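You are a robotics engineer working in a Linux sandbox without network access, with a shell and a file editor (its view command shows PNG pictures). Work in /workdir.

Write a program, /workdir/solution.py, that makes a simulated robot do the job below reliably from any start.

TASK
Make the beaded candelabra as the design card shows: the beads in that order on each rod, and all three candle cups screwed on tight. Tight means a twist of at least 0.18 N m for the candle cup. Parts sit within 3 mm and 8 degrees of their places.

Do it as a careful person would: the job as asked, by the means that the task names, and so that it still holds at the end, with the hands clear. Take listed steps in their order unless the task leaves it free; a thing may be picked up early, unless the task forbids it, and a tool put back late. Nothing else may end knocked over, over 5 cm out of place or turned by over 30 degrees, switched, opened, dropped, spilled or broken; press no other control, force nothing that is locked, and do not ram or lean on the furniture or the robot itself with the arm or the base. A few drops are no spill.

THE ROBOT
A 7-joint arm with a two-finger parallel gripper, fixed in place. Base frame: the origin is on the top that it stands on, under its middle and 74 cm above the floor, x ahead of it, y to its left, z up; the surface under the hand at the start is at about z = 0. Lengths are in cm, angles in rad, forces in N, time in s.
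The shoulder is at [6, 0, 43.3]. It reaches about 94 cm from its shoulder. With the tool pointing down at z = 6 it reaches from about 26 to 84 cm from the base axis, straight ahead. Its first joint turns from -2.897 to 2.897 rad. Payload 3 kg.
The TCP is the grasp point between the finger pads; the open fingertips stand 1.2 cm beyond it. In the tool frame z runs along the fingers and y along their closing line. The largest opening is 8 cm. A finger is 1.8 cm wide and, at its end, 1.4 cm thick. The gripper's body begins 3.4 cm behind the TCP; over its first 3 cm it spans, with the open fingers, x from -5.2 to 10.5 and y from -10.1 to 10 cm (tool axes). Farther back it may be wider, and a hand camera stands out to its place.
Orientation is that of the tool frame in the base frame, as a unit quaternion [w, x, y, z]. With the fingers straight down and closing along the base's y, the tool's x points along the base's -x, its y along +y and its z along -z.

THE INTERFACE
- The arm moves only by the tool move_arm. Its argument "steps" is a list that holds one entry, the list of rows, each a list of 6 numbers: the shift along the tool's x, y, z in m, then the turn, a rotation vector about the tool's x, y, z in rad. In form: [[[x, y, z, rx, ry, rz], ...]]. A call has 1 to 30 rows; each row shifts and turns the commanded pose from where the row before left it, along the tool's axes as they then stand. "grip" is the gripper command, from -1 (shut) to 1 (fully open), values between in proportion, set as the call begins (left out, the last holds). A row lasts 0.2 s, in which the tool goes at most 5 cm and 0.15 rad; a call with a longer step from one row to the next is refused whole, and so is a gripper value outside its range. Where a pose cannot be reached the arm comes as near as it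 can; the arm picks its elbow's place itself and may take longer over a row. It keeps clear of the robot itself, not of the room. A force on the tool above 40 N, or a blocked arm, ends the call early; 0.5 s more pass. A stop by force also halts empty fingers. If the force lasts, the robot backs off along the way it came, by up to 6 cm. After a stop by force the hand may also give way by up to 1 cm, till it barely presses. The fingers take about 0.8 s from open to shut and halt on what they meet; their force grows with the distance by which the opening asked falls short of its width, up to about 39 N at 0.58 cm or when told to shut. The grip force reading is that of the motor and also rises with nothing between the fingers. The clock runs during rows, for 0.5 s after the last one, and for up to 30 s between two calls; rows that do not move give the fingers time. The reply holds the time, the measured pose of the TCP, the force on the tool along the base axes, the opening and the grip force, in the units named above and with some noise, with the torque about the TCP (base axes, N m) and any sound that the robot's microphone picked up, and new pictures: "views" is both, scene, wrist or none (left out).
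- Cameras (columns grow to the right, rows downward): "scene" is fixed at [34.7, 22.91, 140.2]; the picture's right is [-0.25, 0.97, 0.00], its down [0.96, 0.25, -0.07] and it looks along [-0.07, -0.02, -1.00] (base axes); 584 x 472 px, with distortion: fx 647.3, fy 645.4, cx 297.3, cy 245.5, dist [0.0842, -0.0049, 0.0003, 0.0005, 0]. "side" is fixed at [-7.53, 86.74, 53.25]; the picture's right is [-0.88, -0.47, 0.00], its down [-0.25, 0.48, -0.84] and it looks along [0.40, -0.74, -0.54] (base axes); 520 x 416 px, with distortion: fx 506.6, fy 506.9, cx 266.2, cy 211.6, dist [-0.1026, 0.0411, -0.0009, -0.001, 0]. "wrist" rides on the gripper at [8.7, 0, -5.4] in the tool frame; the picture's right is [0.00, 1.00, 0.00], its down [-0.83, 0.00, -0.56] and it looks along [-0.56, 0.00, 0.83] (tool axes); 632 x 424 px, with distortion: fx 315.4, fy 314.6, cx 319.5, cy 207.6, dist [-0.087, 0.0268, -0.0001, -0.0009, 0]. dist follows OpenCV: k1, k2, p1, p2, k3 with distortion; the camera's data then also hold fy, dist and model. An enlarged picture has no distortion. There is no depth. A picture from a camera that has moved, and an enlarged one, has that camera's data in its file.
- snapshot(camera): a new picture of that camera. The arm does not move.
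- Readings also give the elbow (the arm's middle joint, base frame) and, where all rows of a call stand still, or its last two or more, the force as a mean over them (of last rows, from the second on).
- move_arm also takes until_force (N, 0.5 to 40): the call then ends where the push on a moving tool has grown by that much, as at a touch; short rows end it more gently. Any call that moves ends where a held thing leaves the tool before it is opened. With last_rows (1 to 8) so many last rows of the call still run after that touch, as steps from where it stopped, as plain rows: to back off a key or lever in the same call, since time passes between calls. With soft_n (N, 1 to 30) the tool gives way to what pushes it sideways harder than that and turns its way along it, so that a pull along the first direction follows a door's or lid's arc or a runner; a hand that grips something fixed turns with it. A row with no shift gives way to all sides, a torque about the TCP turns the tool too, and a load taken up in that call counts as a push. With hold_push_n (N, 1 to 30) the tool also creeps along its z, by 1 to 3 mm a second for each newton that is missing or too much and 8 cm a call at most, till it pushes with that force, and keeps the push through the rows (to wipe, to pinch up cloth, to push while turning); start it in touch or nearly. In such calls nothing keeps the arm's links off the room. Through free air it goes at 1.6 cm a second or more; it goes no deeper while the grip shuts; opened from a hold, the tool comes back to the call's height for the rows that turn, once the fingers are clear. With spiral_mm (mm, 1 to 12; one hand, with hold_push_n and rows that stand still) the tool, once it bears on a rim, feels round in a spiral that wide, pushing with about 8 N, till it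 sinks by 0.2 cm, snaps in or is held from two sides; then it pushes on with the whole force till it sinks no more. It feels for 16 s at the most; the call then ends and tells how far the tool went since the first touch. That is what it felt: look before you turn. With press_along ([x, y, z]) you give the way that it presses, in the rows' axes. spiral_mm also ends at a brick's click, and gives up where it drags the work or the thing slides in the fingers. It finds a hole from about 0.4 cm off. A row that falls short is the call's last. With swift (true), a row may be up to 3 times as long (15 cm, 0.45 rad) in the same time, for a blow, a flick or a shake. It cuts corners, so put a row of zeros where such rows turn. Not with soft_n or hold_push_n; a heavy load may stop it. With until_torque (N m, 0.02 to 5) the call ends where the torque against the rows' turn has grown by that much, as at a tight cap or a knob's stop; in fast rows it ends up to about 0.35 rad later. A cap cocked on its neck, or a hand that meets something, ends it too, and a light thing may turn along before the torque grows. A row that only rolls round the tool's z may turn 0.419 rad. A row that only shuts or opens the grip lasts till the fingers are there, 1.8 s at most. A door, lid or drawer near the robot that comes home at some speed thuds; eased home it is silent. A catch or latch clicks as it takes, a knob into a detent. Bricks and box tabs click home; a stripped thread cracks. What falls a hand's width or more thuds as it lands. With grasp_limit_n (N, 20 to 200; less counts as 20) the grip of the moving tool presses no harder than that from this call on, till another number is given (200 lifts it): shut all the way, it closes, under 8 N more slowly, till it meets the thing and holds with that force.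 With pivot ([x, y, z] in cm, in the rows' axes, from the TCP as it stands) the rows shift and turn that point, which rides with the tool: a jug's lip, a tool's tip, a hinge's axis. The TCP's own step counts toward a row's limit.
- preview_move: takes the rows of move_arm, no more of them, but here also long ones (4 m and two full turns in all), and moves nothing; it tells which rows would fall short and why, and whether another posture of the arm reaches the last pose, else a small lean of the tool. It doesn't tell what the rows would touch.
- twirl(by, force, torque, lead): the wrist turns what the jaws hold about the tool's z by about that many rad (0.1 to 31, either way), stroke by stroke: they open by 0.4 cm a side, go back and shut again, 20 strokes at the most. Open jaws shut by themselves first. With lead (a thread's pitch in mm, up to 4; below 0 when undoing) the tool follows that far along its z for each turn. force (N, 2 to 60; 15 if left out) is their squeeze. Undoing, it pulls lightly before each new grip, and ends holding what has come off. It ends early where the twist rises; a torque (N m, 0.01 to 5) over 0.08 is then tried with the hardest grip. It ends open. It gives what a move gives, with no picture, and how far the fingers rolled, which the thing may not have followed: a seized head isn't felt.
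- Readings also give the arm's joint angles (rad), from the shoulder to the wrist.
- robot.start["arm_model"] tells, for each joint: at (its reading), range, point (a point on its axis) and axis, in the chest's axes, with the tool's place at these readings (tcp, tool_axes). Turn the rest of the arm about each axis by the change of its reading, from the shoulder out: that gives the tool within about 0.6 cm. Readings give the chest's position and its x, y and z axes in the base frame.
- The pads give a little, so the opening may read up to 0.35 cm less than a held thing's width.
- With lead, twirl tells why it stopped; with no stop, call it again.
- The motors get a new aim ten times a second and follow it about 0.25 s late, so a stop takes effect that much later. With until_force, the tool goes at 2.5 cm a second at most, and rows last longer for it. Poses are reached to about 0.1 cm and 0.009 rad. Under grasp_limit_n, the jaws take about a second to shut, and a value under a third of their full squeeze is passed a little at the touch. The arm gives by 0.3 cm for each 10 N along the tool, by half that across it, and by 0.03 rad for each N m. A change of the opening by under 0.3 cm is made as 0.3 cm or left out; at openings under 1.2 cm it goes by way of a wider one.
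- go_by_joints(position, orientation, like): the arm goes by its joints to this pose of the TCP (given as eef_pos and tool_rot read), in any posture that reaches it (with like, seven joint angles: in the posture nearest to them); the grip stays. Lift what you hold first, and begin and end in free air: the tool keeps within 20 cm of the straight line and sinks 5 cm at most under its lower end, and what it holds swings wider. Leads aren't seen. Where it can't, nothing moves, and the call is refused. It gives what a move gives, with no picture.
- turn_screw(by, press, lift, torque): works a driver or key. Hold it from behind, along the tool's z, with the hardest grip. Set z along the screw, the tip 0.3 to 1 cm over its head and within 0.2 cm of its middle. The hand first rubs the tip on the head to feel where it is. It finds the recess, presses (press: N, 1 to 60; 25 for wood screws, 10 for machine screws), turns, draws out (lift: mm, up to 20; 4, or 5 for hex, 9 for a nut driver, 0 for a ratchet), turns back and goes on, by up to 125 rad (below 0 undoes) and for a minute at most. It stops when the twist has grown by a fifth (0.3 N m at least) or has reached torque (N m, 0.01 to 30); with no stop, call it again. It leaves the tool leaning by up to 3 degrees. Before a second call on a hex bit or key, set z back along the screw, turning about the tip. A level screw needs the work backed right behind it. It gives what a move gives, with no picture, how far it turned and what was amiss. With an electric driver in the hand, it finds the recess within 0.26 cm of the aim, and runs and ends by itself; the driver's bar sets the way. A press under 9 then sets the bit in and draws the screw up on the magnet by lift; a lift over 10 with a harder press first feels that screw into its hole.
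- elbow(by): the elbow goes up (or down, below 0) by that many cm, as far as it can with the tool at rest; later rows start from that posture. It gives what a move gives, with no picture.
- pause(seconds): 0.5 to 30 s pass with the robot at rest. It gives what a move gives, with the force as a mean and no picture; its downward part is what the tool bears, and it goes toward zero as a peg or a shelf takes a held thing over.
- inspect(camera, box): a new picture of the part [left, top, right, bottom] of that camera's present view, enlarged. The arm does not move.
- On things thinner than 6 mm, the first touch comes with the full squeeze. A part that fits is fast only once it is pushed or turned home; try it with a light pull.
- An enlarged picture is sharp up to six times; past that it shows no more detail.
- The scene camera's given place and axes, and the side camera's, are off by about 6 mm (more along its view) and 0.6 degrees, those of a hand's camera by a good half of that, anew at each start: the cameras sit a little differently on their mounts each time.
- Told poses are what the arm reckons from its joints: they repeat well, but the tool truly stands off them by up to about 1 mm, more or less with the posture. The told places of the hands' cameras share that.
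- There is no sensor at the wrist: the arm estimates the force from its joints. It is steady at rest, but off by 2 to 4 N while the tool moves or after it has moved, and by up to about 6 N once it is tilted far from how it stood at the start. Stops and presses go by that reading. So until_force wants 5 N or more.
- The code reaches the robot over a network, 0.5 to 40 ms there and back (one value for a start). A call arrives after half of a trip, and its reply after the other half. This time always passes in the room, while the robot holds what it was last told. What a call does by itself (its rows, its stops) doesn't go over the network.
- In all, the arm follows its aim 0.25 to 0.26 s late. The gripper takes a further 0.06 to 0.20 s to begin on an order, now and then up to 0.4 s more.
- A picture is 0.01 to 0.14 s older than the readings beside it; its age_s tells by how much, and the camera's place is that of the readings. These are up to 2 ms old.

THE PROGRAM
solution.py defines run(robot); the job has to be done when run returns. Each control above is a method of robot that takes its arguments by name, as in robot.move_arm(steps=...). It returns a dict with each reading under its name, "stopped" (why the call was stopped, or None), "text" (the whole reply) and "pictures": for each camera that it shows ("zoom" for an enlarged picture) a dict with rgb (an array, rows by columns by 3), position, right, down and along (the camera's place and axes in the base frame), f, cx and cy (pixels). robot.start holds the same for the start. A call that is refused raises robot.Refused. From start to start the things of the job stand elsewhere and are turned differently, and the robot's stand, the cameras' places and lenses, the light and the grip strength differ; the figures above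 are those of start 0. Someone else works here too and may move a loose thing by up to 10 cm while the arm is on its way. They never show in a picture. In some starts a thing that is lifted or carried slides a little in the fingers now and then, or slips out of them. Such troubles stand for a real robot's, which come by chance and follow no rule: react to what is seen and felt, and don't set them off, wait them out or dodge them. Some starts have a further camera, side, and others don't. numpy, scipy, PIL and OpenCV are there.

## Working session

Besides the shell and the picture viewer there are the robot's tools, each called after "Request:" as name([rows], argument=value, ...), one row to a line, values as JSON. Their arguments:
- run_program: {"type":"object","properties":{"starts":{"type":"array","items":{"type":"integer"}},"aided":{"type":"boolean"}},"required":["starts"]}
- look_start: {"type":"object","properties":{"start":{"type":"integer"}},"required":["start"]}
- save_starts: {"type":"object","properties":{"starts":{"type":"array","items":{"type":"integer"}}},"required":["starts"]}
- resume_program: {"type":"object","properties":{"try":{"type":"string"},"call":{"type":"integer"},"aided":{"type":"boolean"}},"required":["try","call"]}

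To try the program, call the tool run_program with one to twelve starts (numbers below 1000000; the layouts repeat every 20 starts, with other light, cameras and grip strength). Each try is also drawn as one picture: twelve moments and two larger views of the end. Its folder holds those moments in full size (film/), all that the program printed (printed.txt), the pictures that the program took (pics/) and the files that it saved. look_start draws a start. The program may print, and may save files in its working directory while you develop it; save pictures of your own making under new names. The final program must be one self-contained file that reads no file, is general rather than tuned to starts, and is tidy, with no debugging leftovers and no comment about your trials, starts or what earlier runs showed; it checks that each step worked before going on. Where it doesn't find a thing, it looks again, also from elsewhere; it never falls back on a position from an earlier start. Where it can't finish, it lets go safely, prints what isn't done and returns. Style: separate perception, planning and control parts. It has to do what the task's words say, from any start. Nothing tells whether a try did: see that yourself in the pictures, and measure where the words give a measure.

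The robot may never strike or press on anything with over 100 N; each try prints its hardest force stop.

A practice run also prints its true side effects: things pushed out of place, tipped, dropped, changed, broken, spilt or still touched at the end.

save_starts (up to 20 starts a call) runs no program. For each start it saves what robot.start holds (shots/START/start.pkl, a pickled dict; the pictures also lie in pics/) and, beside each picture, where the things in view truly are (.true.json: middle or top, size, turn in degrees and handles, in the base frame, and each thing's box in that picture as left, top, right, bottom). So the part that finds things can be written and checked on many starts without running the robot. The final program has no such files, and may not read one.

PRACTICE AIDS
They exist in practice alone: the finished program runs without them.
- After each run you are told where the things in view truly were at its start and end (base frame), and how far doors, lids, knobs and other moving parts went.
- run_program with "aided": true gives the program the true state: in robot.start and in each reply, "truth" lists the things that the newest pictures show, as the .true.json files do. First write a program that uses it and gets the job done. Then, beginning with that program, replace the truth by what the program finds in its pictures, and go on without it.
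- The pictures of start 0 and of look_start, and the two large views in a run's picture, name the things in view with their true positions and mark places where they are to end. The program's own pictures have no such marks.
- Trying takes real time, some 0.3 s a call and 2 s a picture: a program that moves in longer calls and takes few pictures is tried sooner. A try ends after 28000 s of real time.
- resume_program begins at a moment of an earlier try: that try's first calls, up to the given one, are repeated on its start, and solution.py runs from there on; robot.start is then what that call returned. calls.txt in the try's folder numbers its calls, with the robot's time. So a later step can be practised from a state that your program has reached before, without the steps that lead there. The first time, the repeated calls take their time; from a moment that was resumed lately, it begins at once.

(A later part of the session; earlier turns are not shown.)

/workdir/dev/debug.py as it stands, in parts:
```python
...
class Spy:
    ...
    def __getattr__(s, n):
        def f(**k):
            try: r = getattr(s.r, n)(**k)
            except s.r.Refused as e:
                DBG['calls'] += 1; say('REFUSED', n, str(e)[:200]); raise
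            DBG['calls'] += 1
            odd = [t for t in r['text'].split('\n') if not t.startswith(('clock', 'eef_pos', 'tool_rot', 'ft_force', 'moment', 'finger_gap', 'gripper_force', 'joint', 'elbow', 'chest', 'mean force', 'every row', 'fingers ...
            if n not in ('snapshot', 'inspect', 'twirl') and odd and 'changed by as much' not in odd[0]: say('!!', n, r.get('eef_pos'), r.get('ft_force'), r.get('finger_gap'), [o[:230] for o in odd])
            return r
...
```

Request:
run_program(starts=[5,9,18])

```text
start 5: the program ran to its end; ended at 1628 s after 1320 calls; force stops 9, the hardest at 134 N; side effects: none; picture: runs/012_start5/film.png
truly, at the start (base frame, cm): candelabra base middle [34.5, 14.1, 7.5], turned -114.0 degrees; spacer bead middle [31.5, 42.0, 1.3], turned -84.0 degrees; round bead middle [26.5, 43.6, 2.1], turned 130.0 degrees; barrel bead middle [35.0, 48.0, 2.1], turned -137.0 degrees; spacer bead middle [32.1, 34.3, 1.3], turned 76.0 degrees; spacer bead middle [26.7, -16.9, 1.3], turned 94.0 degrees; round bead middle [29.8, -22.2, 2.1], turned -118.0 degrees; barrel bead middle [25.9, -6.6, 2.1], turned 174.0 degrees; spacer bead middle [41.6, -9.3, 1.3], turned 169.0 degrees; spacer bead middle [41.3, -21.6, 1.3], turned 119.0 degrees; round bead middle [18.0, 50.3, 1.3], turned -139.0 degrees; disc bead middle [25.8, -11.5, 1.4], turned 22.0 degrees; barrel bead middle [39.5, 33.2, 2.1], turned -121.0 degrees; disc bead middle [33.8, -11.9, 1.4], turned -29.0 degrees; round bead middle [27.7, 35.5, 2.1], turned -79.0 degrees; spacer bead middle [33.4, -2.1, 0.5], turned 63.0 degrees
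truly, at the end (base frame, cm): candelabra base middle [31.8, 11.8, 7.5], turned -130.0 degrees; spacer bead middle [37.4, 18.3, 9.0], turned -102.0 degrees; round bead middle [26.4, 5.2, 4.8], turned -145.0 degrees; barrel bead middle [31.8, 11.7, 8.4], turned 61.0 degrees; spacer bead middle [26.3, 5.2, 9.1], turned 156.0 degrees; spacer bead middle [31.8, 11.8, 13.7], turned 132.0 degrees; round bead middle [37.4, 18.3, 4.7], turned 160.0 degrees; barrel bead middle [37.4, 18.3, 7.3], turned 49.0 degrees; spacer bead middle [37.3, 18.3, 3.0], turned -156.0 degrees; spacer bead middle [31.9, 11.7, 3.0], turned -161.0 degrees; round bead middle [31.9, 11.8, 12.0], turned 168.0 degrees; disc bead middle [31.8, 11.8, 10.2], turned -28.0 degrees; barrel bead middle [26.3, 5.2, 7.3], turned 10.0 degrees; disc bead middle [31.8, 11.7, 6.5], turned -29.0 degrees; round bead middle [31.8, 11.7, 4.7], turned -71.0 degrees; candle cup middle [31.8, 11.8, 16.2], turned 40.0 degrees
up n1 c [33.27 13.83 20.26] d [-0.04  0.03  0.03] ax [ 0.01 -0.01  1.  ] sc 2.78/0.85 0.3s
[1309 1599s] hold [-0.18 -0.01  0.83] [ 0.01  0.01 -1.  ] was [-0.14  0.01  0.85] [ 0.  0. -1.] gap 2.48
[1310 1599s] !! move_arm [33.53, 12.36, 21.23] [0.5, -1.1, 1.5] 2.48 ['stops so far: 7, the hardest at 134 N']
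[1311 1600s] !! move_arm [33.49, 12.28, 19.7] [1.0, 0.7, 1.6] 2.48 ['stops so far: 7, the hardest at 134 N']
[1312 1601s] !! move_arm [33.45, 12.4, 18.74] [-1.1, -1.6, 0.2] 2.48 ['stops so far: 7, the hardest at 134 N']
[1313 1602s] !! move_arm [33.39, 12.28, 17.43] [-0.5, -1.7, 1.8] 2.45 ['stops so far: 7, the hardest at 134 N', "stopped in row 8: the force on the tool changed by as much as was asked; the commanded pose now lies on the row's line, as far along as the tool got"]
[1313 1605s] creep False left [-0.06 -0.03 -0.78] of -0.90 F [-0.5, -1.7, 1.8] tilt 0.003
[1314 1620s] twirl False [32.61, 12.33, 17.09] [1.74, -0.035, -1.4, 3.032, -0.298, 0.117, 0.206] [-4.2, -0.6, 5.4] ['fingers rolled: 2.129', 'strokes: 4', 'stopped: the arm has no room for the strokes']
[1315 1622s] twirl False [32.3, 12.11, 16.91] [1.752, -0.028, -1.405, 3.04, -0.262, 0.11, 0.182] [-0.4, 0.8, -3.5] ['stopped: the force on the tool passed its limit at 53 N (the readings are from after the stop); the commanded pose is now the measured one', 'fingers rolled: 0.0', 'strokes: 0']
[1316 1623s] twirl False [31.98, 11.99, 16.92] [1.688, -0.04, -1.368, 3.042, -0.349, 0.119, 0.241] [-8.4, -7.0, 10.4] ['stopped: the force on the tool passed its limit at 45 N (the readings are from after the stop); the commanded pose is now the measured one', 'fingers rolled: 0.0', 'strokes: 0']
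[1317 1624s] twirl False [31.98, 11.99, 16.92] [1.686, -0.042, -1.368, 3.042, -0.351, 0.12, 0.241] [-4.1, -3.6, 1.5] ['fingers rolled: 0.0', 'strokes: 0', 'stopped: the wrist has no room to roll']
[1318 1625s] twirl False [31.99, 11.98, 16.92] [1.686, -0.042, -1.368, 3.044, -0.351, 0.119, 0.241] [-3.0, -1.8, 1.2] ['fingers rolled: 0.0', 'strokes: 0', 'stopped: the wrist has no room to roll']
[1319 1625s] !! move_arm [32.02, 12.0, 24.07] [-0.8, -0.6, -18.6] 2.45 ['stops so far: 9, the hardest at 134 N']
[1320 1626s] !! move_arm [32.03, 11.97, 32.02] [-0.7, -0.6, 2.9] 0.99 ['heard: thud', 'stops so far: 9, the hardest at 134 N', 'stopped in row 3: the held thing left the tool; the commanded pose is now the measured one']
Not done: the cup of the first outer rod is not tight; the cup of the middle rod is not tight

start 9: the program ran to its end; ended at 1557 s after 1530 calls; force stops 0; side effects: none; picture: runs/012_start9/film.png
truly, at the start (base frame, cm): candelabra base middle [33.3, 14.6, 7.5], turned 165.0 degrees; spacer bead middle [35.0, 43.0, 1.3], turned 68.0 degrees; round bead middle [32.6, 31.3, 2.1], turned -91.0 degrees; barrel bead middle [38.4, 48.3, 2.1], turned 93.0 degrees; spacer bead middle [27.3, 40.7, 1.3], turned 107.0 degrees; spacer bead middle [32.7, -13.2, 1.3], turned -135.0 degrees; round bead middle [31.7, -21.2, 2.1], turned 118.0 degrees; barrel bead middle [26.5, -6.2, 2.1], turned 170.0 degrees; spacer bead middle [41.7, -9.9, 1.3], turned -15.0 degrees; spacer bead middle [26.1, -25.7, 0.5], turned 122.0 degrees; round bead middle [32.8, 56.8, 1.3], turned -86.0 degrees; disc bead middle [34.7, -5.8, 1.4], turned 170.0 degrees; barrel bead middle [38.7, 29.9, 2.1], turned 97.0 degrees; disc bead middle [40.5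, -4.1, 1.4], turned 46.0 degrees; round bead middle [30.1, 45.3, 2.1], turned 147.0 degrees; spacer bead middle [27.7, -11.4, 1.3], turned 170.0 degrees
truly, at the end (base frame, cm): candelabra base middle [33.3, 14.6, 7.5], turned 165.0 degrees; spacer bead middle [33.2, 14.5, 3.1], turned 140.0 degrees; round bead middle [41.4, 12.3, 4.8], turned -90.0 degrees; barrel bead middle [33.2, 14.6, 8.4], turned -49.0 degrees; spacer bead middle [41.4, 12.4, 9.1], turned 69.0 degrees; spacer bead middle [25.0, 16.8, 9.1], turned -140.0 degrees; round bead middle [25.0, 16.7, 4.8], turned 63.0 degrees; barrel bead middle [25.0, 16.7, 7.3], turned -45.0 degrees; spacer bead middle [41.5, 12.4, 3.1], turned -34.0 degrees; spacer bead middle [26.1, -25.7, 0.5], turned 122.0 degrees; round bead middle [32.8, 56.8, 1.3], turned -86.0 degrees; disc bead middle [33.3, 14.5, 10.3], turned 110.0 degrees; barrel bead middle [41.4, 12.4, 7.3], turned 17.0 degrees; disc bead middle [33.3, 14.5, 6.6], turned 16.0 degrees; round bead middle [33.3, 14.5, 4.8], turned -164.0 degrees; spacer bead middle [25.0, 16.7, 3.1], turned -108.0 degrees
0.03 -0.48  0.   -0.   -0.01] gold(26,-26)0.96 cup(43,-16)0.95 cup(43,38)0.92 green(32,56)0.89 cup(43,45)0.88 11.2s
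[1121 1154s] ==== fetch green
[1122 1166s] plan_grasp NONE 0.9s
[1122 1166s] plan_look NONE 0.0s
Setback: there is no way to grip the green part
[1199 1227s] base [33.24 14.49] 164.8 sc 0.74 mount [ 0.09 -0.04 -0.49  0.   -0.   -0.  ] gold(26,-26)0.96 cup(43,-16)0.95 cup(43,38)0.92 green(32,56)0.88 cup(43,45)0.87 11.3s
[1199 1227s] ==== fetch green
[1200 1239s] plan_grasp NONE 1.0s
[1200 1239s] plan_look NONE 0.0s
Setback: there is no way to grip the green part
[1277 1299s] base [33.23 14.49] 164.9 sc 0.74 mount [ 0.09 -0.04 -0.48  0.   -0.   -0.01] gold(26,-26)0.96 cup(43,-16)0.95 cup(43,38)0.92 green(32,56)0.89 cup(43,45)0.87 11.2s
[1277 1299s] ==== fetch green
[1278 1311s] plan_grasp NONE 0.8s
[1278 1311s] plan_look NONE 0.0s
Setback: there is no way to grip the green part
[1355 1371s] base [33.23 14.5 ] 164.9 sc 0.74 mount [ 0.1  -0.04 -0.48  0.   -0.   -0.01] gold(26,-26)0.96 cup(43,-16)0.95 cup(43,38)0.92 green(32,56)0.88 cup(43,45)0.88 7.1s
[1355 1371s] ==== fetch green
[1356 1379s] plan_grasp NONE 0.6s
[1356 1379s] plan_look [32.5 56.5 20.1] yaw -80 pitch 0 roll 0 cost 3.8 q [ 0.4  0.7  0.8  1.9 -0.7  0.8 -3.3] 0.0s
[1363 1390s] d106 fit green n1 c [32.83 56.56  0.95] d [ 0.33  0.06 -0.3 ] ax [0.01 0.01 1.  ] sc 1.77/1.44 0.3s
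[1363 1390s] plan_grasp NONE 0.6s
Setback: there is no way to grip the green part
[1441 1454s] base [33.23 14.48] 164.9 sc 0.74 mount [ 0.08 -0.03 -0.47  0.   -0.   -0.01] gold(26,-26)0.96 cup(43,-16)0.95 cup(43,38)0.92 green(32,56)0.88 cup(43,45)0.87 11.1s
[1441 1454s] ==== fetch green
[1442 1466s] plan_grasp NONE 0.9s
[1442 1466s] plan_look [32.5 56.5 20.1] yaw 140 pitch 0 roll 0 cost 5.0 q [ 1.1  0.5  0.   1.9 -0.   0.7 -1.3] 0.0s
[1451 1480s] d108 fit green n1 c [32.64 56.83  0.97] d [ 0.14  0.33 -0.28] ax [0.01 0.02 1.  ] sc 1.90/1.53 0.4s
[1451 1480s] plan_grasp NONE 0.8s
Setback: there is no way to grip the green part
[1528 1543s] base [33.23 14.5 ] 164.9 sc 0.74 mount [ 0.09 -0.02 -0.49  0.   -0.   -0.  ] gold(26,-26)0.96 cup(43,-16)0.95 cup(43,38)0.92 green(32,56)0.88 cup(43,45)0.87 11.5s
[1528 1543s] ==== fetch green
[1529 1555s] plan_grasp NONE 0.9s
[1529 1555s] plan_look NONE 0.0s
Setback: there is no way to grip the green part
Not done: the cup of the first outer rod is not on; the middle rod lacks the beads green, gold; the cup of the middle rod is not on; the cup of the second outer rod is not on

start 18: the program ran to its end; ended at 1719 s after 1671 calls; force stops 0; side effects: none; picture: runs/012_start18/film.png
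truly, at the start (base frame, cm): candelabra base middle [40.5, 1.2, 7.5], turned -36.0 degrees; spacer bead middle [24.7, 23.6, 1.3], turned -12.0 degrees; round bead middle [29.7, 21.5, 2.1], turned 84.0 degrees; barrel bead middle [12.1, 40.0, 1.3], turned -113.0 degrees; spacer bead middle [23.5, 13.9, 1.3], turned -105.0 degrees; spacer bead middle [65.1, -20.1, 1.3], turned 111.0 degrees; round bead middle [61.4, -26.0, 2.1], turned -75.0 degrees; barrel bead middle [63.6, -3.3, 2.1], turned 70.0 degrees; spacer bead middle [65.8, -7.5, 1.3], turned -124.0 degrees; spacer bead middle [73.3, -18.4, 1.3], turned 87.0 degrees; round bead middle [12.5, 25.0, 2.1], turned 175.0 degrees; disc bead middle [57.6, -9.5, 1.4], turned -154.0 degrees; barrel bead middle [26.2, 17.5, 2.1], turned 149.0 degrees; disc bead middle [60.5, -14.1, 1.4], turned -44.0 degrees; round bead middle [34.7, 24.4, 2.1], turned -135.0 degrees; spacer bead middle [57.4, -18.2, 1.3], turned -64.0 degrees
truly, at the end (base frame, cm): candelabra base middle [40.5, 1.2, 7.5], turned -36.0 degrees; spacer bead middle [33.7, 6.2, 3.1], turned -77.0 degrees; round bead middle [47.4, -3.8, 4.8], turned 15.0 degrees; barrel bead middle [40.5, 1.2, 8.4], turned 70.0 degrees; spacer bead middle [23.5, 13.9, 1.3], turned -105.0 degrees; spacer bead middle [33.7, 6.3, 9.1], turned 139.0 degrees; round bead middle [33.6, 6.2, 4.8], turned -96.0 degrees; barrel bead middle [47.4, -3.8, 7.3], turned 15.0 degrees; spacer bead middle [47.4, -3.8, 9.1], turned -168.0 degrees; spacer bead middle [40.5, 1.2, 3.1], turned -119.0 degrees; round bead middle [12.5, 25.0, 2.1], turned 175.0 degrees; disc bead middle [40.5, 1.2, 6.6], turned 122.0 degrees; barrel bead middle [33.7, 6.3, 7.3], turned -131.0 degrees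; disc bead middle [40.5, 1.2, 10.3], turned -157.0 degrees; round bead middle [40.5, 1.2, 4.8], turned -105.0 degrees; spacer bead middle [47.3, -3.8, 3.1], turned 166.0 degrees
p the green part
[1319 1378s] !! move_arm [12.46, 24.99, 26.18] [-0.1, 1.7, 0.6] 3.91 ['out of reach, approached as far as the arm can: row 3 (row 3: joint 5, 6 at its end (1 is at the shoulder); short by 2.8 cm and 0.0 rad)']
[1396 1441s] base [40.5   1.19] 143.7 sc 0.74 mount [-0.22  0.12  0.25  0.01 -0.    0.  ] cup(24,34)0.96 green(12,25)0.96 gold(24,14)0.95 cup(28,29)0.95 cup(70,-14)0.74 11.7s
[1396 1441s] ==== fetch green
[1397 1451s] plan_grasp [12.5  25.72  2.43] yaw -90 pitch -20 roll 0 cost 6.1 q [ 1.3 -0.1  0.1  2.9 -0.1  0.7 -3.3] 0.9s
[1406 1462s] d115 fit green n1 c [12.61 24.68  1.89] d [ 0.11 -0.32 -0.16] ax [ 0.   -0.02  1.  ] sc 1.76/1.38 0.5s
[1406 1462s] plan_grasp NONE 1.2s
Setback: there is no way to grip the green part
[1484 1525s] base [40.5  1.2] 143.7 sc 0.74 mount [-0.21  0.14  0.28  0.01 -0.    0.  ] cup(24,34)0.96 green(12,25)0.96 cup(28,29)0.95 gold(24,14)0.93 cup(70,-14)0.74 11.3s
[1484 1525s] ==== fetch green
[1485 1536s] plan_grasp [12.5  25.72  2.43] yaw -90 pitch -20 roll 0 cost 6.1 q [ 1.3 -0.1  0.1  2.9 -0.1  0.7 -3.3] 0.8s
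[1494 1546s] d117 fit green n1 c [12.59 24.64  1.87] d [ 0.09 -0.36 -0.18] ax [ 0.03 -0.01  1.  ] sc 1.84/1.42 0.6s
[1494 1546s] plan_grasp NONE 1.2s
Setback: there is no way to grip the green part
[1572 1610s] base [40.49  1.19] 143.7 sc 0.74 mount [-0.2   0.09  0.26  0.   -0.    0.  ] cup(24,34)0.96 green(12,25)0.96 cup(28,29)0.95 gold(24,14)0.95 cup(70,-14)0.75 11.6s
[1572 1610s] ==== fetch green
[1573 1621s] plan_grasp [12.5  25.72  2.43] yaw -90 pitch -20 roll 0 cost 6.1 q [ 1.3 -0.1  0.1  2.9 -0.1  0.7 -3.3] 0.9s
[1582 1631s] d119 fit green n1 c [12.61 24.67  1.86] d [ 0.11 -0.33 -0.19] ax [-0.02 -0.02  1.  ] sc 1.80/1.44 0.5s
[1582 1631s] plan_grasp NONE 1.2s
Setback: there is no way to grip the green part
[1660 1694s] base [40.51  1.19] 143.6 sc 0.74 mount [-0.21  0.15  0.26  0.01 -0.    0.  ] cup(24,34)0.96 green(12,25)0.96 cup(28,29)0.95 gold(24,14)0.94 cup(70,-14)0.74 11.4s
[1660 1694s] ==== fetch green
[1661 1705s] plan_grasp [12.5  25.72  2.43] yaw -90 pitch -20 roll 0 cost 6.1 q [ 1.3 -0.1  0.1  2.9 -0.1  0.7 -3.3] 1.0s
[1670 1715s] d121 fit green n1 c [12.63 24.65  1.88] d [ 0.13 -0.35 -0.17] ax [-0.03 -0.01  1.  ] sc 1.75/1.32 0.5s
[1670 1715s] plan_grasp NONE 1.3s
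Setback: there is no way to grip the green part
Not done: the cup of the first outer rod is not on; the middle rod lacks the beads green, gold; the cup of the middle rod is not on; the cup of the second outer rod is not on
```

```bash
cd /workdir && sed -i "s/'fingers rolled', 'strokes'))\]/'fingers rolled', 'strokes', 'stops so far'))]/" dev/debug.py && grep -v "'stops so far[^']*'\]$" runs/012_start5/printed.txt | awk '/==== fetch cup/{f=1} f' | cut -c1-330 | head -120
```

```text
[921 991s] ==== fetch cup
[922 992s] plan_grasp [40.5 40.5  3.7] yaw 160 pitch 0 roll 0 cost 0.2 q [ 0.8  0.4  0.   2.3 -0.   0.5 -1.9] 0.0s
[930 999s] d119 fit cup n1 c [40.4  40.43  3.04] d [-0.1  -0.07 -0.06] ax [ 0.01 -0.    1.  ] sc 3.08/1.61 0.5s
[930 999s] plan_grasp [40.42 40.42  3.7 ] yaw 160 pitch 0 roll 0 cost 0.1 q [ 0.8  0.4  0.   2.3 -0.   0.5 -1.9] 0.0s
[934 1005s] d120 fit cup n2 c [40.38 40.45  2.99] d [-0.04  0.02 -0.11] ax [ 0.01 -0.    1.  ] sc 3.05/0.00 0.5s
[934 1005s] plan_grasp [40.44 40.43  3.67] yaw 160 pitch 0 roll 0 cost 0.1 q [ 0.8  0.4  0.   2.3 -0.   0.5 -1.9] 0.0s
[937 1010s] creep True left [ 0.04  0.02 -0.01] of 0.00 F [-0.3, -1.3, 2.3] tilt 0.003
[942 1015s] d121 fit cup n1 c [40.28 40.47 18.34] d [-0.13  0.04 -0.16] ax [ 0. -0.  1.] sc 2.63/0.65 0.3s
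[942 1015s] hold [-0.17  0.02  0.72] [ 0.  0. -1.] was [-0.03  0.    0.59] [-0.  0. -1.] gap 2.48
[942 1015s] plan_threading [30.95  6.46 12.52] yaw -83 pitch 0 roll 0 cost 1.6 q [ 1.1  0.2 -1.   2.7 -2.6 -0.4 -2.1] 0.1s
[951 1024s] d122 rod [31.13  6.19 10.4 ] sc 0.47 free 
[954 1028s] d123 rod [31.1   6.18 10.4 ] sc 0.47 free [31.11  6.15 10.35]
[956 1029s] d124 fit cup n1 c [29.71  5.75 15.7 ] d [ 0.05 -0.04  0.01] ax [-0. -0.  1.] sc 2.62/0.67 0.3s
[956 1029s] hold [-0.22  0.06  0.71] [ 0. -0. -1.] was [-0.17  0.02  0.72] [ 0.  0. -1.] gap 2.48
[960 1035s] creep False left [-0.04 -0.02 -0.71] of -0.90 F [-0.6, -0.3, -2.2] tilt 0.001
[961 1092s] twirl False [31.35, 6.09, 12.61] [0.597, 0.3, -0.628, 2.964, -1.145, -0.197, -2.302] [0.3, -1.4, 1.4] ['stopped: the force on the tool passed its limit at 42 N (the readings are from after the stop); the commanded pose is now the measured one', 'fingers rolled: 7.662', 'strokes: 8']
[962 1095s] twirl False [31.26, 5.95, 12.59] [0.6, 0.302, -0.634, 2.965, -1.145, -0.197, -2.302] [-2.1, 0.0, -2.1] ['stopped: the force on the tool passed its limit at 86 N (the readings are from after the stop); the commanded pose is now the measured one', 'fingers rolled: 0.0', 'strokes: 0']
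[963 1102s] twirl False [30.07, 5.27, 12.15] [0.641, 0.318, -0.649, 3.039, -0.888, -0.255, 0.223] [-3.2, -1.4, 0.6] ['stopped: the force on the tool passed its limit at 84 N (the readings are from after the stop); the commanded pose is now the measured one', 'fingers rolled: 2.74', 'strokes: 2']
[964 1105s] twirl False [30.01, 5.02, 12.29] [0.62, 0.304, -0.641, 3.039, -0.897, -0.236, 0.225] [-6.0, -6.7, 1.2] ['stopped: the force on the tool passed its limit at 82 N (the readings are from after the stop); the commanded pose is now the measured one', 'fingers rolled: 0.0', 'strokes: 0']
[965 1105s] twirl False [30.01, 5.03, 12.18] [0.628, 0.311, -0.648, 3.04, -0.894, -0.243, 0.222] [-1.3, 4.4, -8.6] ['stopped: the force on the tool passed its limit at 89 N (the readings are from after the stop); the commanded pose is now the measured one', 'fingers rolled: 0.0', 'strokes: 0']
[966 1105s] !! move_arm [30.03, 4.93, 12.2] [-4.8, -11.2, 3.0] 2.45 ['stops so far: 6, the hardest at 102 N', 'stopped in row 1: the force on the tool passed its limit at 102 N (the readings are from after the stop); the commanded pose is now the measured one']
[966 1106s] ==== fetch cup
[967 1106s] !! move_arm [30.18, 4.75, 12.2] [0.5, -0.7, 3.7] 3.54 ['stops so far: 7, the hardest at 134 N', 'stopped in row 1: the force on the tool passed its limit at 134 N (the readings are from after the stop); the commanded pose is now the measured one']
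[967 1109s] plan_grasp [ 42.  -15.5   3.7] yaw 50 pitch 0 roll 0 cost 0.3 q [-0.4  0.1 -0.1  2.7  0.   0.3 -1.3] 0.0s
[975 1116s] d125 fit cup n1 c [ 41.79 -15.38   2.99] d [-0.21  0.12 -0.11] ax [-0.   -0.01  1.  ] sc 2.99/1.34 0.6s
[975 1116s] plan_grasp [ 41.76 -15.42   3.7 ] yaw 50 pitch 0 roll 0 cost 0.1 q [-0.4  0.1 -0.1  2.8  0.   0.3 -1.3] 0.0s
[979 1123s] d126 fit cup n2 c [ 41.8  -15.4    3.04] d [ 0.03  0.02 -0.05] ax [-0.01 -0.01  1.  ] sc 3.02/0.72 0.6s
[979 1123s] plan_grasp [ 41.78 -15.42   3.68] yaw 50 pitch 0 roll 0 cost 0.2 q [-0.4  0.1 -0.1  2.8  0.   0.3 -1.3] 0.0s
[981 1125s] !! move_arm [41.78, -15.47, 5.43] [-2.0, -0.1, 2.7] 2.35 ['stops so far: 7, the hardest at 134 N', "stopped in row 5: the force on the tool changed by as much as was asked; the commanded pose now lies on the row's line, as far along as the tool got"]
[981 1126s] creep False left [ 0.   -0.05  1.75] of 0.00 F [-2.0, -0.1, 2.7] tilt 0.003
[984 1129s] plan_grasp [ 41.78 -15.42   3.68] yaw 15 pitch 0 roll 0 cost 0.2 q [-0.4  0.1  0.   2.8 -0.   0.3 -0.7] 0.0s
[990 1133s] d127 fit cup n1 c [ 41.83 -15.44   2.99] d [ 0.05 -0.02 -0.09] ax [-0.01 -0.    1.  ] sc 2.96/1.58 0.5s
[990 1133s] plan_grasp [ 41.79 -15.45   3.7 ] yaw 15 pitch 0 roll 0 cost 0.1 q [-0.4  0.1  0.   2.8 -0.   0.3 -0.7] 0.0s
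[994 1140s] d128 fit cup n2 c [ 41.83 -15.46   3.03] d [ 0.04 -0.01 -0.07] ax [-0.01 -0.    1.  ] sc 3.03/0.65 0.6s
[994 1140s] plan_grasp [ 41.79 -15.47   3.68] yaw 15 pitch 0 roll 0 cost 0.1 q [-0.4  0.1  0.   2.8 -0.   0.3 -0.7] 0.0s
[997 1144s] creep True left [-0.05 -0.   -0.04] of 0.00 F [-1.0, -0.7, 1.1] tilt 0.005
[1002 1150s] d129 fit cup n1 c [ 41.94 -15.36  18.38] d [ 0.16  0.05 -0.12] ax [-0. -0.  1.] sc 2.69/0.73 0.3s
[1002 1150s] hold [-0.2   0.02  0.65] [ 0.01 -0.   -1.  ] was [-0.05  0.    0.56] [ 0. -0. -1.] gap 2.52
[1002 1150s] plan_threading [37.79 21.67 12.45] yaw 38 pitch 0 roll -0 cost 0.2 q [ 0.5  0.1  0.1  2.8 -0.   0.3 -0. ] 0.0s
[1009 1156s] d130 rod [37.44 22.14 10.4 ] sc -0.09 free 
Setback: the second outer rod is not where it was
[1009 1156s] plan_set_down [28.16 35.11  3.75] yaw -150 pitch 0 roll -0 cost 0.5 q [ 1.   0.1  0.   2.7 -0.   0.3 -2.6] 0.1s
[1018 1172s] creep True left [0.07 0.01 0.09] of 0.00 F [-1.1, -1.1, 0.4] tilt 0.007
[1098 1234s] base [33.36 12.31] 65.3 sc 0.70 mount [-0.03 -0.32  0.42 -0.    0.    0.  ] cup(28,35)0.89 cup(40,48)0.87 11.4s
[1099 1248s] twirl False [12.89, -38.94, 34.03] [-1.326, -0.443, -0.091, 2.902, -0.093, 0.351, -3.079] [0.0, -0.1, 2.4] ['fingers rolled: 0.0', 'strokes: 0', 'stopped: the jaws are shut, and hold nothing']
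[1100 1250s] twirl False [12.89, -38.94, 34.03] [-1.326, -0.443, -0.091, 2.902, -0.093, 0.351, -3.079] [0.2, -0.2, 2.4] ['fingers rolled: 0.0', 'strokes: 0', 'stopped: the jaws are shut, and hold nothing']
[1101 1252s] twirl False [12.89, -38.94, 34.03] [-1.326, -0.443, -0.091, 2.902, -0.093, 0.351, -3.079] [0.1, -0.2, 2.3] ['fingers rolled: 0.0', 'strokes: 0', 'stopped: the jaws are shut, and hold nothing']
[1102 1254s] twirl False [12.89, -38.94, 34.03] [-1.326, -0.443, -0.091, 2.902, -0.093, 0.351, -3.079] [0.1, -0.1, 2.3] ['fingers rolled: 0.0', 'strokes: 0', 'stopped: the jaws are shut, and hold nothing']
[1103 1256s] twirl False [12.89, -38.94, 34.03] [-1.326, -0.443, -0.091, 2.902, -0.093, 0.351, -3.079] [0.2, -0.1, 2.3] ['fingers rolled: 0.0', 'strokes: 0', 'stopped: the jaws are shut, and hold nothing']
[1104 1257s] ==== fetch cup
[1105 1258s] plan_grasp [28.25 35.25  3.7 ] yaw 160 pitch 0 roll 0 cost 0.3 q [ 1.   0.1  0.   2.7 -0.   0.3 -1.8] 0.0s
[1113 1266s] d132 fit cup n1 c [28.17 35.16  2.99] d [-0.08 -0.09 -0.11] ax [ 0.01 -0.    1.  ] sc 3.19/1.49 0.6s
[1113 1266s] plan_grasp [28.21 35.14  3.7 ] yaw 160 pitch 0 roll 0 cost 0.1 q [ 1.   0.1  0.   2.7 -0.   0.3 -1.8] 0.0s
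[1117 1272s] d133 fit cup n2 c [28.17 35.18  2.93] d [-0.04  0.04 -0.16] ax [ 0.01 -0.    1.  ] sc 3.14/0.86 0.6s
[1117 1272s] plan_grasp [28.24 35.15  3.66] yaw 160 pitch 0 roll 0 cost 0.1 q [ 1.   0.1  0.   2.7 -0.   0.3 -1.8] 0.0s
[1120 1277s] creep True left [ 0.01  0.03 -0.01] of 0.00 F [-0.7, -0.8, 1.7] tilt 0.005
[1125 1283s] d134 fit cup n1 c [28.11 35.17 18.36] d [-0.15  0.06 -0.16] ax [ 0.01 -0.01  1.  ] sc 2.77/0.81 0.4s
[1125 1283s] hold [-0.15  0.02  0.72] [ 0.01  0.   -1.  ] was [0.   0.   0.59] [ 0. -0. -1.] gap 2.52
[1125 1283s] plan_threading [36.79 19.96 12.53] yaw 22 pitch 1 roll 0 cost 0.3 q [ 0.8  0.  -0.2  2.8  0.   0.3  0.2] 0.0s
[1133 1290s] d135 rod [36.99 20.03 10.4 ] sc 0.49 free 
[1136 1294s] d136 rod [37.   20.01 10.4 ] sc 0.54 free [37.02 20.03 10.36]
[1138 1295s] d137 fit cup n1 c [37.89 18.72 15.66] d [ 0.09  0.01 -0.04] ax [0.01 0.   1.  ] sc 2.60/0.91 0.3s
[1138 1295s] hold [-0.24 -0.    0.76] [ 0.  0. -1.] was [-0.15  0.02  0.72] [ 0.01  0.   -1.  ] gap 2.52
[1142 1299s] !! move_arm [36.9, 20.01, 12.66] [-2.1, -2.6, 2.8] 2.52 ['stops so far: 7, the hardest at 134 N', "stopped in row 7: the force on the tool changed by as much as was asked; the commanded pose now lies on the row's line, as far along as the tool got"]
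[1142 1301s] creep False left [ 0.12  0.08 -0.8 ] of -0.90 F [-2.1, -2.6, 2.8] tilt 0.004
[1143 1351s] twirl False [36.87, 20.02, 12.53] [0.504, 0.302, 0.035, 2.77, -0.147, 0.077, -0.264] [-0.4, 0.2, 2.2] ['stops so far: 7, the hardest at 134 N', 'fingers rolled: 12.008', 'strokes: 6']
[1144 1393s] twirl False [36.9, 20.0, 12.39] [0.983, 0.335, -0.244, 2.721, 0.73, 0.133, 1.663] [-1.2, -1.7, 1.3] ['stops so far: 7, the hardest at 134 N', 'fingers rolled: 12.008', 'strokes: 5']
[1145 1417s] twirl True [36.94, 20.09, 12.38] [0.536, 0.309, 0.021, 2.766, -0.072, 0.073, 0.098] [-1.0, -0.1, 0.9] ['fingers rolled: 1.065', 'strokes: 3', 'stopped: the twist at the wrist rose to the torque asked for']
[1146 1418s] ==== fetch cup
[1147 1420s] plan_grasp [40.5 47.5  3.7] yaw 160 pitch 0 roll 0 cost 0.3 q [ 1.   0.5 -0.   2.1  0.   0.6 -1.9] 0.0s
[1155 1427s] d138 fit cup n1 c [40.38 47.46  2.99] d [-0.12 -0.04 -0.11] ax [ 0.01 -0.    1.  ] sc 3.06/1.49 0.6s
[1155 1427s] plan_grasp [40.42 47.45  3.7 ] yaw 160 pitch 0 roll 0 cost 0.1 q [ 1.   0.5 -0.   2.1  0.   0.6 -1.9] 0.0s
[1159 1433s] d139 fit cup n2 c [40.37 47.46  2.93] d [-0.05  0.01 -0.16] ax [ 0.01 -0.    1.  ] sc 3.04/0.00 0.6s
[1159 1433s] plan_grasp [40.45 47.43  3.66] yaw 160 pitch 0 roll 0 cost 0.1 q [ 1.   0.5 -0.   2.1  0.   0.6 -1.9] 0.0s
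[1162 1438s] creep True left [ 0.02 -0.04 -0.01] of 0.00 F [-1.2, 0.1, 2.4] tilt 0.006
[1167 1443s] d140 fit cup n1 c [40.22 47.44 18.34] d [-0.14  0.06 -0.17] ax [ 0.   -0.01  1.  ] sc 2.61/0.83 0.3s
[1167 1443s] hold [-0.2   0.03  0.75] [ 0.01  0.01 -1.  ] was [-0.03  0.    0.59] [ 0. -0. -1.] gap 2.48
[1167 1443s] plan_threading [33.4  12.12 17.25] yaw 90 pitch 1 roll 1 cost 1.7 q [ 2.6  0.7 -1.9  2.9  1.1  0.8 -1.9] 0.1s
[1171 1449s] REFUSED go_by_joints it found no way there; nothing moved
[1171 1449s] plan_threading [33.32 12.12 17.25] yaw 67 pitch 1 roll 1 cost 1.5 q [ 2.5  0.9 -1.8  2.9  1.2  0.9 -1.5] 0.1s
[1173 1450s] REFUSED go_by_joints it found no way there; nothing moved
[1173 1450s] plan_threading [33.47 12.15 17.25] yaw 112 pitch 1 roll 1 cost 1.5 q [ 2.5  0.8 -1.8  2.9  1.1  0.9 -2.3] 0.1s
[1175 1450s] REFUSED go_by_joints it found no way there; nothing moved
[1175 1450s] plan_threading [33.25 12.15 17.25] yaw 45 pitch 1 roll 1 cost 1.5 q [ 2.5  0.9 -1.8  2.9  1.2  0.9 -1.1] 0.1s
[1177 1451s] REFUSED go_by_joints it found no way there; nothing moved
[1177 1451s] plan_threading [33.52 12.2  17.25] yaw 135 pitch 1 roll 1 cost 1.5 q [ 2.5  0.8 -1.8  2.9  1.1  0.9 -2.7] 0.1s
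[1180 1454s] REFUSED go_by_joints it found no way there; nothing moved
[1180 1454s] plan_threading [33.55 12.27 17.25] yaw 157 pitch 1 roll 1 cost 1.5 q [ 2.6  0.8 -1.8  2.9  1.1  0.9 -3.1] 0.1s
[1182 1454s] REFUSED go_by_joints it found no way there; nothing moved
Setback: there is no way to reach the middle rod
[1182 1454s] plan_set_down [36.15 35.13  3.85] yaw -150 pitch 1 roll 1 cost 0.7 q [ 0.9  0.2 -0.   2.5 -0.   0.4 -2.8] 0.1s
[1190 1478s] creep True left [-0.02 -0.04 -0.04] of 0.00 F [-0.9, 0.2, 1.7] tilt 0.003
[1270 1540s] base [33.33 12.32] 65.5 sc 0.68 mount [-0.05 -0.33  0.43 -0.    0.    0.  ] cup(36,35)0.91 11.3s
[1271 1554s] twirl False [12.85, -38.91, 34.05] [-1.328, -0.447, -0.089, 2.904, -0.098, 0.349, -3.077] [-1.4, -0.6, 3.6] ['fingers rolled: 0.0', 'strokes: 0', 'stopped: the jaws are shut, and hold nothing']
[1272 1556s] twirl False [12.85, -38.91, 34.05] [-1.328, -0.447, -0.089, 2.904, -0.098, 0.349, -3.077] [-1.3, -0.5, 3.6] ['fingers rolled: 0.0', 'strokes: 0', 'stopped: the jaws are shut, and hold nothing']
[1273 1558s] twirl False [12.85, -38.91, 34.05] [-1.328, -0.447, -0.089, 2.904, -0.098, 0.349, -3.077] [-1.4, -0.4, 3.7] ['fingers rolled: 0.0', 'strokes: 0', 'stopped: the jaws are shut, and hold nothing']
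[1274 1560s] twirl False [12.85, -38.91, 34.05] [-1.328, -0.447, -0.089, 2.904, -0.098, 0.349, -3.077] [-1.4, -0.5, 3.7] ['fingers rolled: 0.0', 'strokes: 0', 'stopped: the jaws are shut, and hold nothing']
[1275 1562s] twirl False [12.85, -38.91, 34.04] [-1.328, -0.447, -0.089, 2.904, -0.098, 0.349, -3.077] [-1.5, -0.4, 3.7] ['fingers rolled: 0.0', 'strokes: 0', 'stopped: the jaws are shut, and hold nothing']
[1276 1563s] ==== fetch cup
[1277 1564s] plan_grasp [36.25 35.    3.7 ] yaw 160 pitch 0 roll 0 cost 0.3 q [ 0.8  0.2  0.   2.5 -0.   0.4 -1.9] 0.0s
[1285 1573s] d142 fit cup n1 c [36.08 35.1   2.97] d [-0.17  0.1  -0.13] ax [ 0.01 -0.01  1.  ] sc 3.15/1.54 0.6s
[1285 1573s] plan_grasp [36.12 35.08  3.7 ] yaw 160 pitch 0 roll 0 cost 0.1 q [ 0.8  0.2  0.   2.5 -0.   0.4 -1.9] 0.0s
[1289 1580s] d143 fit cup n2 c [36.07 35.09  2.96] d [-0.06  0.01 -0.13] ax [ 0.01 -0.01  1.  ] sc 3.13/0.00 0.5s
[1289 1580s] plan_grasp [36.13 35.07  3.66] yaw 160 pitch 0 roll 0 cost 0.1 q [ 0.8  0.2  0.   2.5 -0.   0.4 -1.9] 0.0s
[1292 1585s] creep True left [ 0.03 -0.01  0.11] of 0.00 F [-1.6, -1.5, 4.6] tilt 0.004
[1297 1590s] d144 fit cup n1 c [35.95 35.12 18.3 ] d [-0.08  0.07 -0.16] ax [ 0.   -0.01  1.  ] sc 2.74/0.78 0.3s
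[1297 1590s] hold [-0.14  0.01  0.85] [ 0.  0. -1.] was [-0.03  0.    0.71] [ 0. -0. -1.] gap 2.48
[1297 1590s] plan_threading [33.47 12.32 17.35] yaw 172 pitch 0 roll 0 cost 1.7 q [ 1.4 -0.7 -1.3  2.9 -1.1  0.8 -1.9] 0.1s
[1304 1596s] d145 rod [33.28 12.32 15.1 ] sc 0.50 free 
[1307 1598s] d146 rod [33.32 12.34 15.1 ] sc 0.54 free [33.23 12.34 14.99]
[1309 1599s] d147 fit cup n1 c [33.27 13.83 20.26] d [-0.04  0.03  0.03] ax [ 0.01 -0.01  1.  ] sc 2.78/0.85 0.3s
[1309 1599s] hold [-0.18 -0.01  0.83] [ 0.01  0.01 -1.  ] was [-0.14  0.01  0.85] [ 0.  0. -1.] gap 2.48
[1313 1602s] !! move_arm [33.39, 12.28, 17.43] [-0.5, -1.7, 1.8] 2.45 ['stops so far: 7, the hardest at 134 N', "stopped in row 8: the force on the tool changed by as much as was asked; the commanded pose now lies on the row's line, as far along as the tool got"]
[1313 1605s] creep False left [-0.06 -0.03 -0.78] of -0.90 F [-0.5, -1.7, 1.8] tilt 0.003
[1314 1620s] twirl False [32.61, 12.33, 17.09] [1.74, -0.035, -1.4, 3.032, -0.298, 0.117, 0.206] [-4.2, -0.6, 5.4] ['fingers rolled: 2.129', 'strokes: 4', 'stopped: the arm has no room for the strokes']
[1315 1622s] twirl False [32.3, 12.11, 16.91] [1.752, -0.028, -1.405, 3.04, -0.262, 0.11, 0.182] [-0.4, 0.8, -3.5] ['stopped: the force on the tool passed its limit at 53 N (the readings are from after the stop); the commanded pose is now the measured one', 'fingers rolled: 0.0', 'strokes: 0']
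[1316 1623s] twirl False [31.98, 11.99, 16.92] [1.688, -0.04, -1.368, 3.042, -0.349, 0.119, 0.241] [-8.4, -7.0, 10.4] ['stopped: the force on the tool passed its limit at 45 N (the readings are from after the stop); the commanded pose is now the measured one', 'fingers rolled: 0.0', 'strokes: 0']
[1317 1624s] twirl False [31.98, 11.99, 16.92] [1.686, -0.042, -1.368, 3.042, -0.351, 0.12, 0.241] [-4.1, -3.6, 1.5] ['fingers rolled: 0.0', 'strokes: 0', 'stopped: the wrist has no room to roll']
[1318 1625s] twirl False [31.99, 11.98, 16.92] [1.686, -0.042, -1.368, 3.044, -0.351, 0.119, 0.241] [-3.0, -1.8, 1.2] ['fingers rolled: 0.0', 'strokes: 0', 'stopped: the wrist has no room to roll']
[1320 1626s] !! move_arm [32.03, 11.97, 32.02] [-0.7, -0.6, 2.9] 0.99 ['heard: thud', 'stops so far: 9, the hardest at 134 N', 'stopped in row 3: the held thing left the tool; the commanded pose is now the measured one']
```

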